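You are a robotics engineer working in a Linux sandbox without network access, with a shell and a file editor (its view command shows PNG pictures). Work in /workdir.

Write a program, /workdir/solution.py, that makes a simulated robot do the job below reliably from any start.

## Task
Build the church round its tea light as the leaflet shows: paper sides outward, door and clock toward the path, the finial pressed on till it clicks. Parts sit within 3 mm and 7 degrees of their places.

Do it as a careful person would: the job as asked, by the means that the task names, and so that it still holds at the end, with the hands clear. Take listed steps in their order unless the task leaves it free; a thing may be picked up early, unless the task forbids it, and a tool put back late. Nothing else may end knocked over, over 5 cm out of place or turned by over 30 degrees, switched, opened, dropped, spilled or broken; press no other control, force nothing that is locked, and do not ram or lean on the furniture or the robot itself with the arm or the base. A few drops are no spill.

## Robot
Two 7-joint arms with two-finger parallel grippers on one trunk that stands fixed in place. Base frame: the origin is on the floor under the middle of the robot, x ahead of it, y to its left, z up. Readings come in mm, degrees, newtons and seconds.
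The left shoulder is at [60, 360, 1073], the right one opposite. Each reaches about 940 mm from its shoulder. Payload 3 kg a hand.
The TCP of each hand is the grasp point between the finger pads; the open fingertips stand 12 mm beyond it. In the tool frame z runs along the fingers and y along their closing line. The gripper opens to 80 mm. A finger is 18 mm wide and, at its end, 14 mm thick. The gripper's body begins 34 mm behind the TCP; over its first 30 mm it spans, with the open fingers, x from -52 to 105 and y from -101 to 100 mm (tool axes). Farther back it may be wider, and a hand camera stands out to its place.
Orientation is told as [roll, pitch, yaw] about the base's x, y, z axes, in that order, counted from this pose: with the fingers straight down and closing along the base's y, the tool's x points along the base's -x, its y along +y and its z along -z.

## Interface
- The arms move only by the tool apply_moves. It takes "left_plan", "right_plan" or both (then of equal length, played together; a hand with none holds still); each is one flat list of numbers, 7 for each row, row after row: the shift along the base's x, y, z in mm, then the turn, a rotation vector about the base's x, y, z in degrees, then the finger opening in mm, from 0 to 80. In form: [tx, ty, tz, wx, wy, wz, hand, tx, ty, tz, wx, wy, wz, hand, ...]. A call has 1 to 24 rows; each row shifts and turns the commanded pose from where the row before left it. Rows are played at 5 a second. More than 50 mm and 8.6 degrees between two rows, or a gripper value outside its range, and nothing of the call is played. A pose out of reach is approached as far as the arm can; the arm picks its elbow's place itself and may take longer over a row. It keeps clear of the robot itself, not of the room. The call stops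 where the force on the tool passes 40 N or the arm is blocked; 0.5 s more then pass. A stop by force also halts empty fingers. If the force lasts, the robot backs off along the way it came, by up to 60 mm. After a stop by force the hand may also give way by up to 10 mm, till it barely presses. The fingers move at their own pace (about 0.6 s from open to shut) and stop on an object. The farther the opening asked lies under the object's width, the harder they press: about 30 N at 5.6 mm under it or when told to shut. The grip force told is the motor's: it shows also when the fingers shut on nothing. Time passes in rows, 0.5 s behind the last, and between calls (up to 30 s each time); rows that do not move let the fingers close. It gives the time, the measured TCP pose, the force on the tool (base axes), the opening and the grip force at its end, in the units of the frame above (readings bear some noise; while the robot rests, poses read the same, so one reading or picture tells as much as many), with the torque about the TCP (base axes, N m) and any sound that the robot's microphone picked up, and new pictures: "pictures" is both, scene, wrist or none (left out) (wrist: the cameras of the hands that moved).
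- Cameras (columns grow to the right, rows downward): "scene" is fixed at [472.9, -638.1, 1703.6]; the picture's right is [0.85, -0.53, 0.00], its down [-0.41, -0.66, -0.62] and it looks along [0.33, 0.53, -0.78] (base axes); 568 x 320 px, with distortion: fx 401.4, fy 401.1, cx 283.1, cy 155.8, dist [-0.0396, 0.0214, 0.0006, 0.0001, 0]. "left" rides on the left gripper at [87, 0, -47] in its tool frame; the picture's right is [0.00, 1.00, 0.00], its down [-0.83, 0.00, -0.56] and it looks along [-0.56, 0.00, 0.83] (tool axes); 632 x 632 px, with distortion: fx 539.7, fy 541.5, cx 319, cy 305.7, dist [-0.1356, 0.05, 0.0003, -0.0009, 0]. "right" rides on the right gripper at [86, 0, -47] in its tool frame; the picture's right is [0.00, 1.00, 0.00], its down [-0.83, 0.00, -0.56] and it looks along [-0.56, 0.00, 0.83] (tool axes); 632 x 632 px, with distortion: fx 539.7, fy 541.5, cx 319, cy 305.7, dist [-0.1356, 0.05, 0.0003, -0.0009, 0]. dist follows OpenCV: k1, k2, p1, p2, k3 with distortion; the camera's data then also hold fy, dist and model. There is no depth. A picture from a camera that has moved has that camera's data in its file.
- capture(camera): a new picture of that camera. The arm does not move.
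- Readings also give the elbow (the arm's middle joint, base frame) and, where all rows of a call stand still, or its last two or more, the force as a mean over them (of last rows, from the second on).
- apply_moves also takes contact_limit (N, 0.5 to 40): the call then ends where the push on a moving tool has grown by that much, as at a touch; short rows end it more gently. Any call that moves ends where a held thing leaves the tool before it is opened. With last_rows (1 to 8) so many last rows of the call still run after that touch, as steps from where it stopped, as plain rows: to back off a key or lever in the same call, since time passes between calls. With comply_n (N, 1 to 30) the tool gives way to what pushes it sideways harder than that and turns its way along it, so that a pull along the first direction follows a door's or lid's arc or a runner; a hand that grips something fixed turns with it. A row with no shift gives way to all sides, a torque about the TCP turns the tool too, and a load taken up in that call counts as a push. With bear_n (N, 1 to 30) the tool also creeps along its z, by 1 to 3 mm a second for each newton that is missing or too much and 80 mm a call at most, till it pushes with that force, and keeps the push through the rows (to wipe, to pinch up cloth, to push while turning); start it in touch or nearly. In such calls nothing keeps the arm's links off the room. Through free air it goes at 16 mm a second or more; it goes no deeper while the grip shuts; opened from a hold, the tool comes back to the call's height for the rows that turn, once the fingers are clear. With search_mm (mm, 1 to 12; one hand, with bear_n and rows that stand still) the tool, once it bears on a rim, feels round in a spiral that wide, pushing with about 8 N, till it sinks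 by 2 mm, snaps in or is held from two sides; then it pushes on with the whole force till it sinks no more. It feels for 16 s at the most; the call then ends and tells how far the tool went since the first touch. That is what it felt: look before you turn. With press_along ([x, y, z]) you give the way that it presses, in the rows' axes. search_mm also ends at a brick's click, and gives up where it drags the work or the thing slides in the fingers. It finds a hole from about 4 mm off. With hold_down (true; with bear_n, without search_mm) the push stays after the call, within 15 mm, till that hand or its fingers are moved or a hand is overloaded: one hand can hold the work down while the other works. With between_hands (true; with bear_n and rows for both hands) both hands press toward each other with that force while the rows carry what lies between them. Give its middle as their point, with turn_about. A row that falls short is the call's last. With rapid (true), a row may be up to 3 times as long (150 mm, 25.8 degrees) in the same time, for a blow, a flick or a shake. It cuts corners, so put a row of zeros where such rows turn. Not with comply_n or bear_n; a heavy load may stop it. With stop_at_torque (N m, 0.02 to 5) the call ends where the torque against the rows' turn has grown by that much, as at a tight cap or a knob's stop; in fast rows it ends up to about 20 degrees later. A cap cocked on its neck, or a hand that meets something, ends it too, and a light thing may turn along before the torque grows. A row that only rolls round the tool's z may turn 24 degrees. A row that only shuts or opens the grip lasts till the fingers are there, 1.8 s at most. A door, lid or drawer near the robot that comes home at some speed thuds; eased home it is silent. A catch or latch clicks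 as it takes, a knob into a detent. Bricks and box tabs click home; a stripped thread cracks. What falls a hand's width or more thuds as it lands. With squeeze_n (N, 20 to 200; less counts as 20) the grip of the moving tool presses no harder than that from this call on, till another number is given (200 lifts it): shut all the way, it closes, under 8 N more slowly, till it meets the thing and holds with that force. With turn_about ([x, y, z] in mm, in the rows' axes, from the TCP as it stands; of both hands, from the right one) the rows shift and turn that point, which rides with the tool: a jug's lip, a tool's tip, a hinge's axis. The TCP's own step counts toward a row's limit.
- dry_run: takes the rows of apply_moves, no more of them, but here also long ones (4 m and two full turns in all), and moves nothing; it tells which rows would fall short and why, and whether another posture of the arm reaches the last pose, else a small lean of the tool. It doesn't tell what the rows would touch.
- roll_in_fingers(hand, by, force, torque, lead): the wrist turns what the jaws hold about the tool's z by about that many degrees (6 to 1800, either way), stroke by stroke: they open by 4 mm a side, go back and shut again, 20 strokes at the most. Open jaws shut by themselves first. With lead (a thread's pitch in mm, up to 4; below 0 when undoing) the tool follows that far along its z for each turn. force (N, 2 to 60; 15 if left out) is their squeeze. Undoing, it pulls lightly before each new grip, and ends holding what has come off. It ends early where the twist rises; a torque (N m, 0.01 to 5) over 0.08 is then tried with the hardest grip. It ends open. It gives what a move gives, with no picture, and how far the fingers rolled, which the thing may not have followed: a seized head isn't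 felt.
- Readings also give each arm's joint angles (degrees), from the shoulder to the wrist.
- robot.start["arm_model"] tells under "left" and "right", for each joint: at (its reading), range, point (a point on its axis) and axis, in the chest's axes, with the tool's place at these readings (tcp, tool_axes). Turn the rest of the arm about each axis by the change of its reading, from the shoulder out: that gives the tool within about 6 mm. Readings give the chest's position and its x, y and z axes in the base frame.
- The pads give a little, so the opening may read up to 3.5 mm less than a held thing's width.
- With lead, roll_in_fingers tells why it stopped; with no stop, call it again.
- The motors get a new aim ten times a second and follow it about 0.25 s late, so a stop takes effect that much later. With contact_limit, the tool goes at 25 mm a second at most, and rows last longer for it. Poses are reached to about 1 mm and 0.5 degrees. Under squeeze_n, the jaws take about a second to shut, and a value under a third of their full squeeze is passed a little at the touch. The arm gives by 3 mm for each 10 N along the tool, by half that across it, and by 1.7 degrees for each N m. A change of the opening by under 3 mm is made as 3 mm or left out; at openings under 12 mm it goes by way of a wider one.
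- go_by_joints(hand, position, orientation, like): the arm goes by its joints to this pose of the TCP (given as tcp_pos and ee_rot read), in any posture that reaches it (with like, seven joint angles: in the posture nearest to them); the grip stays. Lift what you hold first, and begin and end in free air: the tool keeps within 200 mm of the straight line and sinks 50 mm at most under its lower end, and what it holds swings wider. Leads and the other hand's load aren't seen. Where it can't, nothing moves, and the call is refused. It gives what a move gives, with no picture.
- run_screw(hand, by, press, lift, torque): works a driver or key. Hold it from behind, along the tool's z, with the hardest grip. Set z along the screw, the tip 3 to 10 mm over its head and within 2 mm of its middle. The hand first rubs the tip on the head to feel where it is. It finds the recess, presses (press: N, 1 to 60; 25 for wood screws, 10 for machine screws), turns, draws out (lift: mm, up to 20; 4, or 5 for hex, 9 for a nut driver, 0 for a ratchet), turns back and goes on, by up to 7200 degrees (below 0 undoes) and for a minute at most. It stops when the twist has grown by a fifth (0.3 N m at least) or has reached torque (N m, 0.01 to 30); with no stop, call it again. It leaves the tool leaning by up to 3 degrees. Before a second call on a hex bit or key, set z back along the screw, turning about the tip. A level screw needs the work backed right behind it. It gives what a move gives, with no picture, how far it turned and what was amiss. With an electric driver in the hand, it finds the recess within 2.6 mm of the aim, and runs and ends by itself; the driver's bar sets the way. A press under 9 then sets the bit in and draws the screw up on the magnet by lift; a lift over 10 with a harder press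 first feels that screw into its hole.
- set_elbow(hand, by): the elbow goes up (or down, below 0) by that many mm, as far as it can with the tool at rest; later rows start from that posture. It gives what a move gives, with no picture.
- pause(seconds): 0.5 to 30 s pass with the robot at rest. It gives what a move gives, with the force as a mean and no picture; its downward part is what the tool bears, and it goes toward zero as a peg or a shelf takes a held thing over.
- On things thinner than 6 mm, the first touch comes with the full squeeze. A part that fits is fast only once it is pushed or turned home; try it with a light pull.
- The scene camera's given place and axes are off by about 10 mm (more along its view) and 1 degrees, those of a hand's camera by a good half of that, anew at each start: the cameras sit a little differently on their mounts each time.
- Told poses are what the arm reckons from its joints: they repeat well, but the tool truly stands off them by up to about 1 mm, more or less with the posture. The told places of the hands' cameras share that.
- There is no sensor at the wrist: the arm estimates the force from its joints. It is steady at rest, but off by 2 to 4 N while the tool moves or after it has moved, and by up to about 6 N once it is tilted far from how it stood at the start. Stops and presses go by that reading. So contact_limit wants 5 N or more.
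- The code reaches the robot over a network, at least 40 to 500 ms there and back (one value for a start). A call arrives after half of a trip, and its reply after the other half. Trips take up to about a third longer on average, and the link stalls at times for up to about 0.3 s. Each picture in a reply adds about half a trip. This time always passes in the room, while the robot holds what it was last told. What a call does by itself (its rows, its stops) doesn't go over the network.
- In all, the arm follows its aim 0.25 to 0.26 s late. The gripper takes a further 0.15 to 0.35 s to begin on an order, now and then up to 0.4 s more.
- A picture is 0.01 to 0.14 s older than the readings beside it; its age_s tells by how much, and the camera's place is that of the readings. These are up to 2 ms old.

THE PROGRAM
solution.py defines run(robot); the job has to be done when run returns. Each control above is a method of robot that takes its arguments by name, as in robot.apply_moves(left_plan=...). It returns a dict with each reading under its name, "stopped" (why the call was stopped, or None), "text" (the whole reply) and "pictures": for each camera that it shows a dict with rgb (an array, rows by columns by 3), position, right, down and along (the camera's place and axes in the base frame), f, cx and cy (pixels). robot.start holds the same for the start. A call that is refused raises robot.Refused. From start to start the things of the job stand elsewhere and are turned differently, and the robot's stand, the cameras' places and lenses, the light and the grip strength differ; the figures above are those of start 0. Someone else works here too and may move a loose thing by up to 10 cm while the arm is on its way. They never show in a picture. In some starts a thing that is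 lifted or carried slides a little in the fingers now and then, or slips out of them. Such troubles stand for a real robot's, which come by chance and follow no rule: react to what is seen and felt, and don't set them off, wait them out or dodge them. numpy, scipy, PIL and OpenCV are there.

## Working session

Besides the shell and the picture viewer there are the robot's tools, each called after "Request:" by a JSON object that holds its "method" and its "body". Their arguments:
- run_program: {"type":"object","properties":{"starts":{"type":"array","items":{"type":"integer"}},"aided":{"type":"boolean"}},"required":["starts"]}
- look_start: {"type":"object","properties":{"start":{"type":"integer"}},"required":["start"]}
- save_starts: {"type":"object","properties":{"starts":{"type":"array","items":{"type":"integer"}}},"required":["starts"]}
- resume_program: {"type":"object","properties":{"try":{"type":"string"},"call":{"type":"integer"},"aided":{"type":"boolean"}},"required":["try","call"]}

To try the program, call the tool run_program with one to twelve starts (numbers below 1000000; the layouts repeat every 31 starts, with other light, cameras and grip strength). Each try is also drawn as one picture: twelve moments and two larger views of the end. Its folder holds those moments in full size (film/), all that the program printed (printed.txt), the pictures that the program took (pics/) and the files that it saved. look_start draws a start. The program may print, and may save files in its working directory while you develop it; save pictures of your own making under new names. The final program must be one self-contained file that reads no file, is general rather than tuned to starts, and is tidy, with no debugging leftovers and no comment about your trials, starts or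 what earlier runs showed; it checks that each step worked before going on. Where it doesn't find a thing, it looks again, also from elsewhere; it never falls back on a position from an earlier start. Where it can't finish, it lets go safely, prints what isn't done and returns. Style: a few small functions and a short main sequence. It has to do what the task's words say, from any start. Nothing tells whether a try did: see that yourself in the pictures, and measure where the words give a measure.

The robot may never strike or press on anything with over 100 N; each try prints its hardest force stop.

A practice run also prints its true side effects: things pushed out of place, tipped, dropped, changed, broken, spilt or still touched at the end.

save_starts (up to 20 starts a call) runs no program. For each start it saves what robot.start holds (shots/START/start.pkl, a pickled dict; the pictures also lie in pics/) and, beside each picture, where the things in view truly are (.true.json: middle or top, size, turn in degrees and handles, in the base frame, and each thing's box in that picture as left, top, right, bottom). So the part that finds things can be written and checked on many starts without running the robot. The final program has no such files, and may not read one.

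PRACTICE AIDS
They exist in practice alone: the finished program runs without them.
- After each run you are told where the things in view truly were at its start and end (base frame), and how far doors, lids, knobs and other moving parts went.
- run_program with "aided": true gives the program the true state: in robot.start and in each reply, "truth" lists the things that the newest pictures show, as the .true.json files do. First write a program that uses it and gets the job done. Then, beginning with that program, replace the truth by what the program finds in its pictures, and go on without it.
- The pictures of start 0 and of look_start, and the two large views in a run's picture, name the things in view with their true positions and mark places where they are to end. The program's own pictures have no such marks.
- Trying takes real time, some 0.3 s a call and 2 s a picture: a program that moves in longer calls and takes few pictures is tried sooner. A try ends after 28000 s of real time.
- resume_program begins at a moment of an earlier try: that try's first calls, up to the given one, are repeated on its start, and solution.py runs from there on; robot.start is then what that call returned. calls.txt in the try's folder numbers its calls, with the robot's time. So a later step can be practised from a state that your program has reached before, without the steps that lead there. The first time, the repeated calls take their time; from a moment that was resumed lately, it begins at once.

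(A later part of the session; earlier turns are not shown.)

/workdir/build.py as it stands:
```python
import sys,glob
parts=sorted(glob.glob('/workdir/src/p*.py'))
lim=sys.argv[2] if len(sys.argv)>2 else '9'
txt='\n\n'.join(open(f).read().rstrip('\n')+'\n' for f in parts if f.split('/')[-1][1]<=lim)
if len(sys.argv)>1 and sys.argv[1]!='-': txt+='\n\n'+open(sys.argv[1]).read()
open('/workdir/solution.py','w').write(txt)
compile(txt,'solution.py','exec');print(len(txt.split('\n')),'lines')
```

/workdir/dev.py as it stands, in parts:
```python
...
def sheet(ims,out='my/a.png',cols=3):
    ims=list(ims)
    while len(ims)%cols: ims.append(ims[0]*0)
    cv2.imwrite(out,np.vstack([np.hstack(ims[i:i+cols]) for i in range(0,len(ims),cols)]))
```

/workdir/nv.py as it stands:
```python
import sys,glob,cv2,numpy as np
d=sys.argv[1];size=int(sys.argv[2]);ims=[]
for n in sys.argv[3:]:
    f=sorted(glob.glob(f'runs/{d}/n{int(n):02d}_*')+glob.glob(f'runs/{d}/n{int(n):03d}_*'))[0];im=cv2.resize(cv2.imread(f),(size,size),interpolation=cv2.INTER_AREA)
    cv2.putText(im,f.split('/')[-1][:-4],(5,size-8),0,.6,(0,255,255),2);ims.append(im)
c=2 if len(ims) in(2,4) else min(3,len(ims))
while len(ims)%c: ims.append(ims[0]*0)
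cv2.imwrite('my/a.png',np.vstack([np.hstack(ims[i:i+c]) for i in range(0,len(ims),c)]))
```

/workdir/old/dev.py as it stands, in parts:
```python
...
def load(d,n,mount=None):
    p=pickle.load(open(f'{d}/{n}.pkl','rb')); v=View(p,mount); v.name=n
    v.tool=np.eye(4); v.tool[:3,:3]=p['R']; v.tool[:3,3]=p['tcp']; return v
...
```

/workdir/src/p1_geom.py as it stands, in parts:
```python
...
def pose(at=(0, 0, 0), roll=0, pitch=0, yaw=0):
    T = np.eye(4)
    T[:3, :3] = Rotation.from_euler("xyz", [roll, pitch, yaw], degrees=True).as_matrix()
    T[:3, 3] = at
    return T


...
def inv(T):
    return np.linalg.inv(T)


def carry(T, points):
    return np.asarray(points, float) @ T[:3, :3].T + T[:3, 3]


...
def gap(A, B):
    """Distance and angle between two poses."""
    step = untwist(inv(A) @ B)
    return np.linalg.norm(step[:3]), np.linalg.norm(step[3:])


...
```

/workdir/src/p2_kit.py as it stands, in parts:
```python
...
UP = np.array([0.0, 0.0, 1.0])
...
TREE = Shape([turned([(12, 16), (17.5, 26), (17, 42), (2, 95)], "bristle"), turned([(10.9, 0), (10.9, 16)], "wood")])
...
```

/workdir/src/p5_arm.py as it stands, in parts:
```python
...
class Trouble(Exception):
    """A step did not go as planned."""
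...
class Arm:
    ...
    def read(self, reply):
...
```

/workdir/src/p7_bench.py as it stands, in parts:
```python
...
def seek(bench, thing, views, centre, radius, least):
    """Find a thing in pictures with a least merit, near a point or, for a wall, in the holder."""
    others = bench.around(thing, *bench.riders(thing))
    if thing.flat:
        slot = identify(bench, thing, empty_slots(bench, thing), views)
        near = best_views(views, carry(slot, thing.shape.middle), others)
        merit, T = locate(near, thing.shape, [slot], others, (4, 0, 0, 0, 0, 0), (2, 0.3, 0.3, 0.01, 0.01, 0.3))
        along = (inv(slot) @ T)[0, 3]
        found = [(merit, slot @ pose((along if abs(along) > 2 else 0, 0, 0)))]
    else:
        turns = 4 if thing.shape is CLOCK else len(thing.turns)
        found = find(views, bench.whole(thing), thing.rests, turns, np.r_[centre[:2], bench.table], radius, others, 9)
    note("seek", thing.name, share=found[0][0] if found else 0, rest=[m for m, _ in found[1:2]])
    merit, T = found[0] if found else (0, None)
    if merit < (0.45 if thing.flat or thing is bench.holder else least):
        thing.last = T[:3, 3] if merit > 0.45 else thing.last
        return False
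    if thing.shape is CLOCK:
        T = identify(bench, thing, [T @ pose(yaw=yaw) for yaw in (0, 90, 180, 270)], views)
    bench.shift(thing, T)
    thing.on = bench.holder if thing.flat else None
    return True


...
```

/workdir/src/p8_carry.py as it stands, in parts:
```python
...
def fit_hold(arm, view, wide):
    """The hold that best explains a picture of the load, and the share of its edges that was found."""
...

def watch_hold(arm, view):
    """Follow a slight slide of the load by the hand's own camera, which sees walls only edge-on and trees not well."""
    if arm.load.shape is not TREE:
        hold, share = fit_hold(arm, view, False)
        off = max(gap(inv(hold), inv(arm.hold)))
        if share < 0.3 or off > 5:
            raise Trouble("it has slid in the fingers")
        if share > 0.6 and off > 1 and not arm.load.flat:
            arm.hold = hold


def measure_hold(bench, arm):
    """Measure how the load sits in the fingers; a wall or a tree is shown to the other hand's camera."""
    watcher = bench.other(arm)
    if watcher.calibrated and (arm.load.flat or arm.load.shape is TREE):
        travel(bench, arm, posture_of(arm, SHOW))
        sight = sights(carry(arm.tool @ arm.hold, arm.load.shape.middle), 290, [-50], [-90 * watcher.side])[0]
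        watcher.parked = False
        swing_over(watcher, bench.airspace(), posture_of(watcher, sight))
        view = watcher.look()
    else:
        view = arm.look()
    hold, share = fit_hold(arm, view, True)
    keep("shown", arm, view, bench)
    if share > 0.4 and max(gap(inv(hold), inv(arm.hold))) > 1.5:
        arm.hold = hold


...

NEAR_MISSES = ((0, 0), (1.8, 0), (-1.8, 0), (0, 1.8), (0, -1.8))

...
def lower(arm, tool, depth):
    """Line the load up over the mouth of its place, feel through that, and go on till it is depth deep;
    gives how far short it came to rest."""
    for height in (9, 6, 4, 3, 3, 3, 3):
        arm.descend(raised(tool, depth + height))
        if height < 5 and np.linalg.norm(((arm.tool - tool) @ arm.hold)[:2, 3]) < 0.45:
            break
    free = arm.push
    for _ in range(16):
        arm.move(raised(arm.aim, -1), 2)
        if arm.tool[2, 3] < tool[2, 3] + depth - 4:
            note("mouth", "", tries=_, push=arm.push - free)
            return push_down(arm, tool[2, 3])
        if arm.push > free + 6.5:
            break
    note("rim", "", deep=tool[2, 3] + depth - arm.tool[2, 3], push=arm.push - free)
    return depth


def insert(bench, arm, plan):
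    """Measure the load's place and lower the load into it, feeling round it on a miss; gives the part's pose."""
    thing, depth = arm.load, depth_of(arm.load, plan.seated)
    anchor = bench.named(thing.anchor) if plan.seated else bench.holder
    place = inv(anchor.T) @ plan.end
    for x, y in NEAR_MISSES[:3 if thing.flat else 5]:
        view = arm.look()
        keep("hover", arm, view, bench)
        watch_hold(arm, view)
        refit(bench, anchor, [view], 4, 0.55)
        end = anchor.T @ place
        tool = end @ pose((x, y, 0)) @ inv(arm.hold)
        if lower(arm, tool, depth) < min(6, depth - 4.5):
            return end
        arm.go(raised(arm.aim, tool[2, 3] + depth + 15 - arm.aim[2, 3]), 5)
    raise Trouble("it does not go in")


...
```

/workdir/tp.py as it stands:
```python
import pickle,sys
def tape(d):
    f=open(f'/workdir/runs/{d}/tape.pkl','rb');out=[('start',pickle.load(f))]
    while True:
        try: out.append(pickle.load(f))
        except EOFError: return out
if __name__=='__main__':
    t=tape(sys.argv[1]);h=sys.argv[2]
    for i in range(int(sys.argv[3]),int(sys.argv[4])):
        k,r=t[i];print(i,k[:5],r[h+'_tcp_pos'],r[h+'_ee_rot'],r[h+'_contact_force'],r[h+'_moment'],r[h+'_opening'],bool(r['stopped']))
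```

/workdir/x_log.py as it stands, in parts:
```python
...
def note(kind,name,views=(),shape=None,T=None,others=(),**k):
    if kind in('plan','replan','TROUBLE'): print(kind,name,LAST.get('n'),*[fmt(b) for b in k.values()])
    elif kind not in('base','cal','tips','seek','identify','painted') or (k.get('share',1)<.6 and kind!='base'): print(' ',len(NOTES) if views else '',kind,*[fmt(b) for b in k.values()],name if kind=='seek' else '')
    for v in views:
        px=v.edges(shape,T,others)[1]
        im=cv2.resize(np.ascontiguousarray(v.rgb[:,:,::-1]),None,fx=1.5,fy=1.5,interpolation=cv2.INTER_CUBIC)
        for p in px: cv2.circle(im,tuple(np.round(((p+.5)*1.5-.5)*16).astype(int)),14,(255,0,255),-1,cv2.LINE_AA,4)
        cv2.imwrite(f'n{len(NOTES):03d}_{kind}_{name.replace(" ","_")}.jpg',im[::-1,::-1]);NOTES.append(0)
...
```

```bash
cd /workdir; sed -n '/^16[0-9] /,+0p' runs/024_start69/moves.txt | cut -c1-260; grep -A1 -m1 "^172 " runs/024_start69/moves.txt | cut -c1-100; awk '/^17[0-9] /{f=1} f&&/truth/{print; exit}' runs/024_start69/moves.txt | cut -c1-500; ls runs/024_start69/pics | sed -n '20,40p' | tr '\n' ' '; grep -n "^57[0-3] " runs/024_start71/moves.txt | cut -c1-260; grep  "^56[6-9] " runs/024_start71/moves.txt | cut -c1-200
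```

```text
160 apply left 292.6 [665.7, 180.8, 1041.9] [-0.1, 29.6, -74.7] [24.5, 27.9, -1.1, 83.4, -22.1, 88.5, -46.8] 14.8 [1.2, 0.7, 1.6]  
161 apply left 293.6 [665.6, 180.9, 1042.1] [-0.1, 29.6, -74.7] [24.5, 27.8, -1.1, 83.4, -22.1, 88.5, -46.8] 14.8 [1.2, 0.7, 1.5]  
162 apply left 295.5 [665.6, 180.7, 1022.0] [0.2, 30.1, -74.6] [24.6, 28.7, -1.1, 84.9, -22.6, 86.5, -45.7] 14.8 [1.7, 0.5, 0.9]  
163 apply left 297.8 [665.3, 180.8, 983.1] [0.1, 30.2, -75.1] [24.3, 30.6, -1.0, 87.7, -23.1, 82.1, -44.4] 14.8 [1.1, 2.1, 1.7]  
164 apply left 298.8 [665.4, 180.8, 977.0] [0.1, 30.2, -75.1] [24.2, 30.9, -1.0, 88.1, -23.1, 81.4, -44.1] 14.8 [1.8, 2.3, 2.0]  
165 apply left 299.9 [666.4, 180.1, 977.1] [-0.1, 29.8, -74.9] [24.1, 31.1, -0.9, 87.7, -22.7, 81.5, -44.2] 5.4 [1.2, 2.4, 1.9]  
166 apply left 301.9 [665.8, 180.6, 1042.9] [-0.1, 29.8, -74.9] [24.3, 27.9, -0.7, 83.2, -22.4, 88.7, -46.8] 0.0 [1.0, 1.7, 1.8]  stopped in row 7 (left hand): the held thing left the tool; the commanded pose is now the 
167 apply left 303.0 [665.7, 180.5, 1042.9] [-0.1, 29.8, -74.9] [24.3, 27.9, -0.7, 83.2, -22.4, 88.8, -46.8] 10.1 [1.1, 1.4, 1.8]  
168 apply left 304.2 [665.3, 180.6, 1072.8] [-0.1, 29.8, -74.9] [24.4, 27.0, -0.7, 80.2, -22.4, 92.4, -48.1] 10.1 [0.9, 1.5, 1.7]  
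169 apply left 306.3 [665.4, 180.6, 1072.8] [-0.1, 29.8, -74.9] [24.4, 27.1, -0.7, 80.2, -22.4, 92.4, -48.1] 79.9 [1.0, 1.5, 1.6]  
172 go_by left 311.9 [681.4, 212.5, 1216.3] [0.0, 25.0, 180.0] [10.5, -0.2, 4.1, 105.3, -7.9, 50.8, 
173 apply left 313.0 [681.4, 212.5, 1216.3] [0.0, 25.0, 180.0] [10.5, -0.2, 4.1, 105.3, -7.9, 50.8, 
   truth [('church base', [652.0, -32.0, 951.0], -90.0, 0), ('battery tea light', [651.0, -31.0, 941.0], -150.0, 0), ('window wall', [667.0, 174.0, 958.0], -76.0, 12), ('red door gable', [699.0, 218.0, 975.0], -75.0, 0), ('blue window gable', [740.0, 229.0, 975.0], -75.0, 0), ('church roof', [705.0, -244.0, 955.0], -90.0, 0), ('clock block', [584.0, -307.0, 929.0], 31.0, 0), ('belfry', [874.0, -322.0, 934.0], 111.0, 0), ('spire', [673.0, -394.0, 941.0], -67.0, 0), ('snowy tree', [868.0, 304.0, 9
040_left.png 043_left.json 043_left.png 054_right.json 054_right.png 057_right.json 057_right.png 061_right.json 061_right.png 067_right.json 067_right.png 072_right.json 072_right.png 079_right.json 079_right.png 091_right.json 091_right.png 109_right.json 109_right.png 125_right.json 125_right.png 627:570 apply right 911.0 [706.9, -359.5, 1062.0] [-0.4, 30.2, 4.4] [1.9, 46.3, -2.1, 48.1, -1.1, 115.8, -4.7] 33.7 [-1.9, -2.6, -1.3]  
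628:571 go_by right 913.3 [636.8, -359.8, 1081.7] [-0.3, 30.2, 4.4] [2.5, 25.8, -2.1, 78.7, -1.5, 105.5, -4.2] 33.7 [-2.3, -3.2, 2.2]  
629:572 go_by right 915.8 [674.8, -283.4, 1115.3] [4.7, 12.6, 62.0] [9.9, 19.0, -0.6, 84.7, -6.9, 87.8, -51.2] 0.0 [-2.5, -2.9, 1.0] thud stopped (right hand): the held thing left the tool; the commanded pose is now the measured
630:573 apply right 917.1 [674.8, -283.5, 1115.3] [4.7, 12.6, 62.0] [9.9, 19.0, -0.6, 84.7, -6.9, 87.8, -51.2] 10.0 [-2.5, -2.9, 1.0]  
566 apply right 903.8 [706.8, -359.1, 933.5] [0.1, 30.0, 4.6] [2.0, 47.0, -2.0, 65.6, -0.7, 97.3, -4.3] 49.9 [-2.1, -3.1, 2.6]  
567 apply right 905.0 [706.7, -359.2, 927.2] [0.1, 30.0, 4.6] [2.0, 47.4, -2.0, 65.9, -0.7, 96.7, -4.3] 49.9 [-1.1, -3.5, 2.1]  
568 apply right 906.9 [706.7, -359.2, 927.2] [0.1, 30.0, 4.6] [2.0, 47.4, -2.0, 65.9, -0.7, 96.6, -4.3] 33.7 [-1.2, -3.6, 2.1]  
569 apply right 909.1 [706.8, -359.2, 992.3] [-0.4, 30.2, 4.4] [2.1, 45.2, -2.1, 60.2, -1.0, 104.7, -4.3] 33.7 [-2.7, -3.0, 1.1]  
```

```bash
cd /workdir; python3 - <<'E'
from tp import *
from dev import *
t=tape('024_start69');ims=[]
for i,(k,r) in enumerate(t):
    if i>166 and r and r.get('pictures') and len(ims)<3:
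        p=list(r['pictures'].values())[0];ims.append(cv2.resize(np.array(p['rgb'])[::-1,::-1,::-1].copy(),(480,480)))
for n in(46,47,57):
    ims.append(cv2.resize(cv2.imread(glob.glob(f'runs/024_start71/n{n:03d}_*')[0])[250:850,174:774],(480,480)))
sheet(ims)
E
```

```text
(no output)
```

View /workdir/my/a.png

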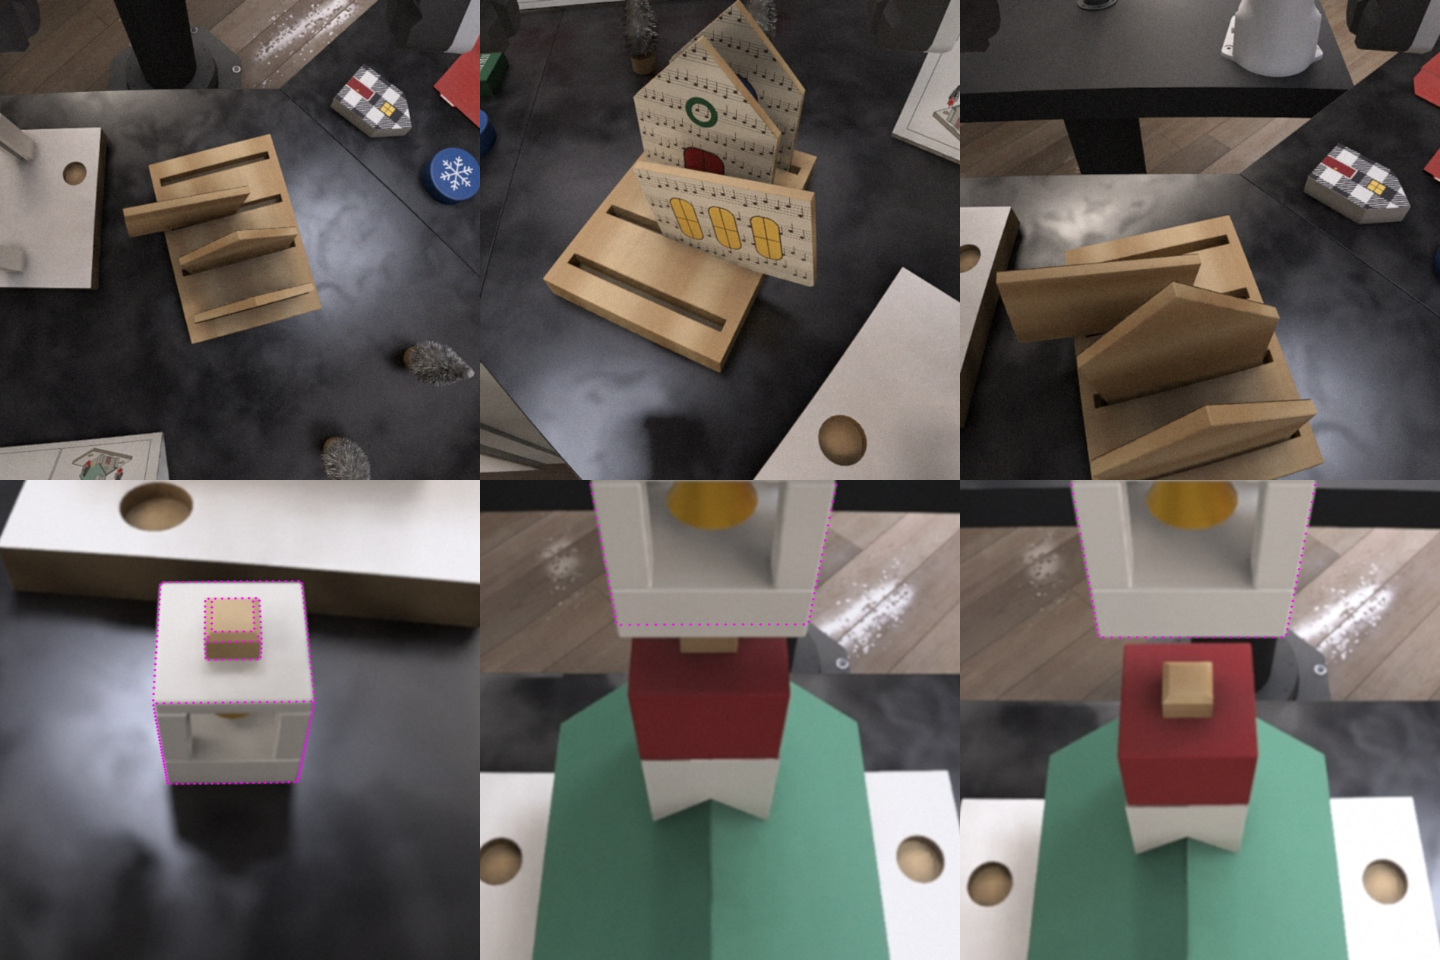

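```bash
cd /workdir; for f in $(grep -l "left the tool" runs/*/moves.txt runs/*/log.txt runs/*/printed.txt 2>/dev/null); do echo $f; grep -B5 -m1 "left the tool" $f | cut -c1-170; done; ls runs | tr '\n' ' '; du -sh runs; df -h /workdir | tail -1
```

```text
runs/012_start2/moves.txt
291 apply left 462.9 [795.3, 112.4, 1021.3] [22.0, 34.0, -3.2, 83.4, -5.7, 43.3, 20.0] [] 42.6 [-0.5, 1.2, -1.1]  
292 apply left 465.1 [796.1, 113.7, 981.8] [21.9, 36.6, -3.3, 84.9, -5.8, 39.5, 20.6] [] 42.6 [0.2, 0.5, 0.1]  
293 apply left 466.1 [796.5, 112.7, 976.0] [21.9, 37.1, -3.3, 84.9, -5.8, 39.0, 20.8] [] 42.6 [-0.8, 0.4, -1.2]  
294 apply left 467.7 [796.4, 113.0, 979.0] [21.7, 37.0, -3.1, 84.6, -5.6, 39.5, 20.2] [] 26.0 [-2.3, 1.3, 3.5]  
295 apply left 468.7 [796.4, 113.0, 979.0] [21.7, 37.0, -3.1, 84.6, -5.6, 39.5, 20.2] [] 26.0 [-2.2, 1.3, 3.5]  
296 apply left 470.1 [795.8, 113.7, 1016.0] [21.6, 34.6, -2.9, 82.9, -5.5, 43.8, 19.6] [] 0.0 [-0.2, 2.7, 0.6]  stopped in row 5 (left hand): the held thing left the tool
runs/016_start63/moves.txt
51 apply right 147.2 [573.7, -211.5, 931.9] [9.1, 9.1, 7.1, 129.5, -1.7, 41.6, 77.8] [] 54.0 [0.2, 0.5, 1.3]  
52 apply right 149.2 [573.6, -211.6, 932.0] [9.1, 9.1, 7.1, 129.5, -1.7, 41.6, 77.8] [] 36.6 [0.3, 0.5, 1.2]  
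53 apply right 150.5 [573.6, -211.6, 932.0] [9.1, 9.1, 7.1, 129.5, -1.7, 41.6, 77.8] [] 36.6 [0.3, 0.5, 1.2]  
   truth [('church base', [652.0, -32.0, 951.0], -90.0, 0), ('battery tea light', [574.0, -212.0, 928.0], -54.0, 0), ('window wall', [595.0, 201.0, 949.0], -105.0, 0), ('
54 apply right 153.0 [573.4, -212.1, 996.3] [8.9, 2.8, 7.2, 126.7, -0.5, 50.6, 76.9] [] 36.6 [-0.1, -0.6, -1.7]  
55 go_by right 158.2 [638.8, -88.4, 1054.0] [23.4, 16.6, 1.8, 99.0, 0.1, 64.4, -81.0] [  29.   22.   -0.   87.    0.   70. -151.] 0.0 [1.1, -0.5, 0.0] thud stopped (right
runs/024_start69/moves.txt
   truth [('church base', [652.0, -32.0, 951.0], -90.0, 0), ('battery tea light', [651.0, -31.0, 941.0], -150.0, 0), ('window wall', [659.0, 207.0, 949.0], -75.0, 0), ('r
162 apply left 295.5 [665.6, 180.7, 1022.0] [0.2, 30.1, -74.6] [24.6, 28.7, -1.1, 84.9, -22.6, 86.5, -45.7] 14.8 [1.7, 0.5, 0.9]  
163 apply left 297.8 [665.3, 180.8, 983.1] [0.1, 30.2, -75.1] [24.3, 30.6, -1.0, 87.7, -23.1, 82.1, -44.4] 14.8 [1.1, 2.1, 1.7]  
164 apply left 298.8 [665.4, 180.8, 977.0] [0.1, 30.2, -75.1] [24.2, 30.9, -1.0, 88.1, -23.1, 81.4, -44.1] 14.8 [1.8, 2.3, 2.0]  
165 apply left 299.9 [666.4, 180.1, 977.1] [-0.1, 29.8, -74.9] [24.1, 31.1, -0.9, 87.7, -22.7, 81.5, -44.2] 5.4 [1.2, 2.4, 1.9]  
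166 apply left 301.9 [665.8, 180.6, 1042.9] [-0.1, 29.8, -74.9] [24.3, 27.9, -0.7, 83.2, -22.4, 88.7, -46.8] 0.0 [1.0, 1.7, 1.8]  stopped in row 7 (left hand): the held t
runs/024_start71/moves.txt
567 apply right 905.0 [706.7, -359.2, 927.2] [0.1, 30.0, 4.6] [2.0, 47.4, -2.0, 65.9, -0.7, 96.7, -4.3] 49.9 [-1.1, -3.5, 2.1]  
568 apply right 906.9 [706.7, -359.2, 927.2] [0.1, 30.0, 4.6] [2.0, 47.4, -2.0, 65.9, -0.7, 96.6, -4.3] 33.7 [-1.2, -3.6, 2.1]  
569 apply right 909.1 [706.8, -359.2, 992.3] [-0.4, 30.2, 4.4] [2.1, 45.2, -2.1, 60.2, -1.0, 104.7, -4.3] 33.7 [-2.7, -3.0, 1.1]  
570 apply right 911.0 [706.9, -359.5, 1062.0] [-0.4, 30.2, 4.4] [1.9, 46.3, -2.1, 48.1, -1.1, 115.8, -4.7] 33.7 [-1.9, -2.6, -1.3]  
571 go_by right 913.3 [636.8, -359.8, 1081.7] [-0.3, 30.2, 4.4] [2.5, 25.8, -2.1, 78.7, -1.5, 105.5, -4.2] 33.7 [-2.3, -3.2, 2.2]  
572 go_by right 915.8 [674.8, -283.4, 1115.3] [4.7, 12.6, 62.0] [9.9, 19.0, -0.6, 84.7, -6.9, 87.8, -51.2] 0.0 [-2.5, -2.9, 1.0] thud stopped (right hand): the held thing
002_start1 004_start0 005_start0 006_start0 007_start0 008_start0 008_start19 009_start0 010_start0 010_start1 010_start2 011_start2 011_start3 012_start2 012_start3 013_start0 014_start31 014_start32 014_start33 014_start34 014_start35 014_start36 014_start37 014_start38 014_start39 014_start40 014_start41 014_start42 015_start46 015_start48 015_start50 015_start52 015_start81 016_start62 016_start63 017_start62 017_start64 017_start65 018_start62 018_start64 018_start65 018_start66 018_start67 018_start68 018_start69 018_start70 018_start71 018_start72 019_start64 020_start64 021_start69 021_start70 022_start64 022_start67 023_start64 024_start63 024_start69 024_start71 024_start72 2.8G	runs
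/dev/vda        252G  4.4G   77G   6% /
```

```bash
cd /workdir; python3 nv.py 024_start63 440 62 63 69 72 73 74; grep -A12 "^57[3-9] " runs/024_start63/moves.txt | grep truth | head -3 | grep -o "('snowy[^)]*)"
```

```text
('snowy tree', [621.0, -129.0, 970.0], 0.0, 0)
('snowy tree', [847.0, 113.0, 957.0], -171.0, 0)
('snowy tree', [621.0, -129.0, 970.0], 0.0, 0)
('snowy tree', [847.0, 113.0, 957.0], -171.0, 0)
('snowy tree', [621.0, -129.0, 970.0], 0.0, 0)
('snowy tree', [847.0, 113.0, 957.0], -171.0, 0)
```

View /workdir/my/a.png

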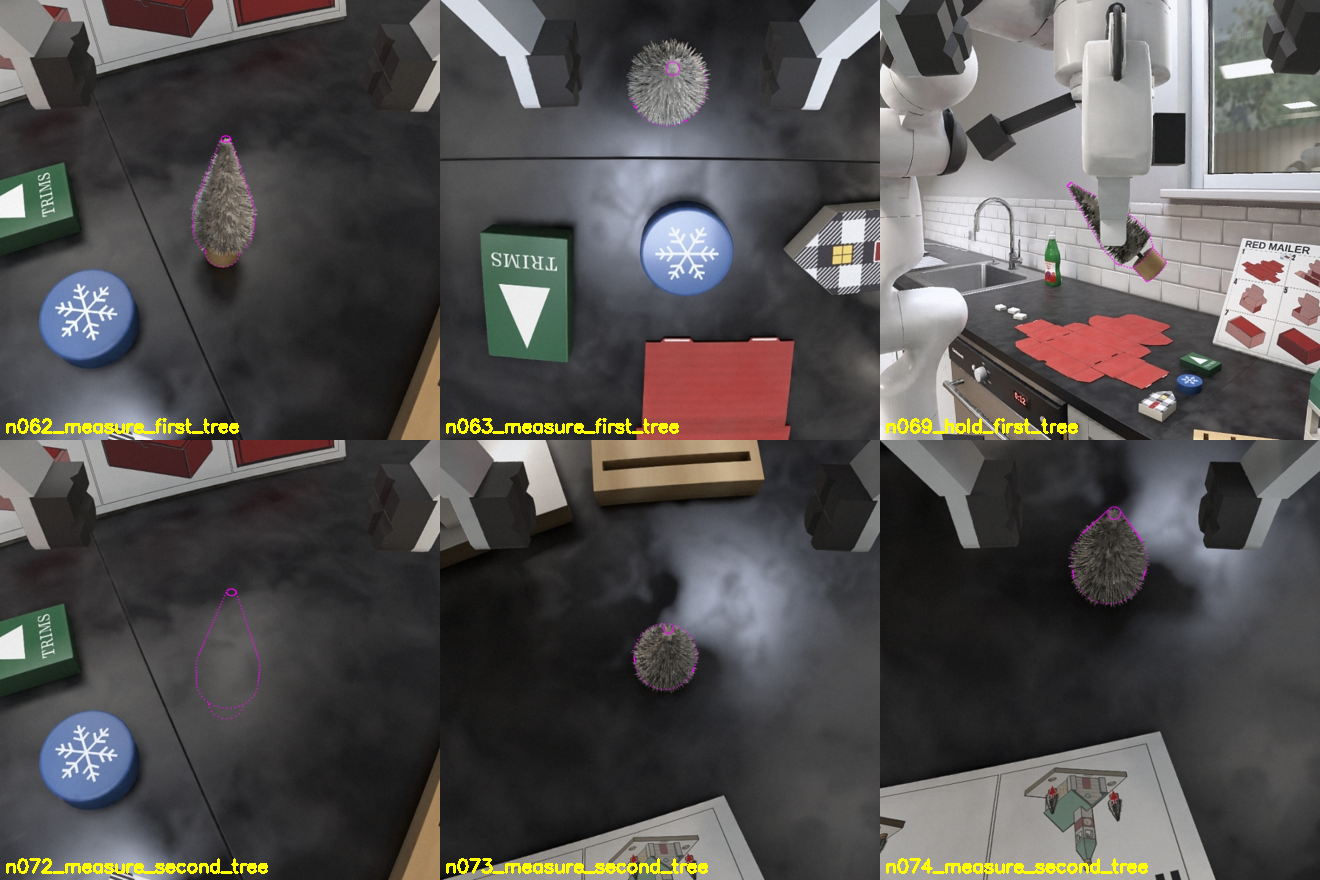

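```bash
cd /workdir; python3 - <<'E'
p='src/p8_carry.py';s=open(p).read()
a=s.index('def watch_hold(');b=s.index('def measure_hold(')
s=s[:a]+'''def watch_hold(arm, view):
    """Follow a slide of the load by the hand's own camera, which sees walls only edge-on and trees not well."""
    if arm.load.shape is TREE:
        return
    hold, share = fit_hold(arm, view, False)
    if share < 0.62:
        hold, share = max((hold, share + 0.1), fit_hold(arm, view, True), key=lambda pair: pair[1])
    off = max(gap(inv(hold), inv(arm.hold)))
    if share < 0.45 or off > (5 if arm.load.flat else 7):
        raise Trouble("it has slid in the fingers")
    if share > 0.6 and off > 1 and not arm.load.flat:
        arm.hold = hold


'''+s[b:]
s=s.replace("NEAR_MISSES = ((0, 0), (1.8, 0), (-1.8, 0), (0, 1.8), (0, -1.8))","NEAR_MISSES = (0, 2, -2, 4, -4)")
s=s.replace("    for x, y in NEAR_MISSES[:3 if thing.flat else 5]:","    for miss in NEAR_MISSES[:5 if thing.shape is TREE else 3]:")
s=s.replace("tool = end @ pose((x, y, 0)) @ inv(arm.hold)\n        if lower(arm, tool, depth) < min(6, depth - 4.5):\n            return end\n","tool = pose(miss * np.cross(arm.tool[:3, 1], UP)) @ end @ inv(arm.hold)\n        short = lower(arm, tool, depth)\n        if short < min(6, depth - 4.5):\n            return end\n        if short > depth + 2.5:\n            break\n")
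s=s.replace("    return depth\n","    return max(arm.tool[2, 3] - tool[2, 3], depth - 4)\n")
open(p,'w').write(s)
p='src/p7_bench.py';s=open(p).read()
s=s.replace('''    note("seek", thing.name''','''        found = [(merit, T) for merit, T in found
                 if all(np.linalg.norm(carry(T, thing.shape.middle) - carry(at, shape.middle)) > 24 for shape, at in others)]
    note("seek", thing.name''')
open(p,'w').write(s)
E
python3 build.py x_log.py; cat > sm.py <<'E'
import sys,glob,re
# short summary of logs: only the unusual lines
for d in sorted(glob.glob(f'/workdir/runs/{sys.argv[1]}*')):
    if len(sys.argv)>2 and d.split('start')[-1] not in sys.argv[2:]: continue
    out=d.split('/')[-1]+':';cur='';said=None
    for l in open(d+'/log.txt'):
        l=re.sub(r' +',' ',l.rstrip()).replace('[ ','[').replace(' ]',']').replace(' window','')
        w=l.split()
        if not w: continue
        if w[0]=='plan':
            cur=' '.join(w[1:-5])+'@'+w[-5]+w[-4]+w[-2]
            if w[-1]=='True': out+=f'\n  {cur} via';said=cur
            continue
        odd=w[0] in('TROUBLE','replan','SLID','OFF','MOVED','REACH','CRASH','Not','rim','refused','seek','File') or (w[0]=='HEARD' and w[1]!='snap') or 'Error' in l
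        if w[0]=='cpu': out+=' cpu'+w[1]
        if w[0]=='HEARD' and w[1]=='snap': out+=' snap'
        if odd:
            if said!=cur: out+='\n  '+cur;said=cur
            if w[0]=='TROUBLE': l='!'+re.sub(r'^TROUBLE [a-z ]*','',l)
            out+=' |'+l.strip()[:100 if w[0]!='Not' else 300].replace('tilt ','t')
    print(out)
E
```

```text
1715 lines
```

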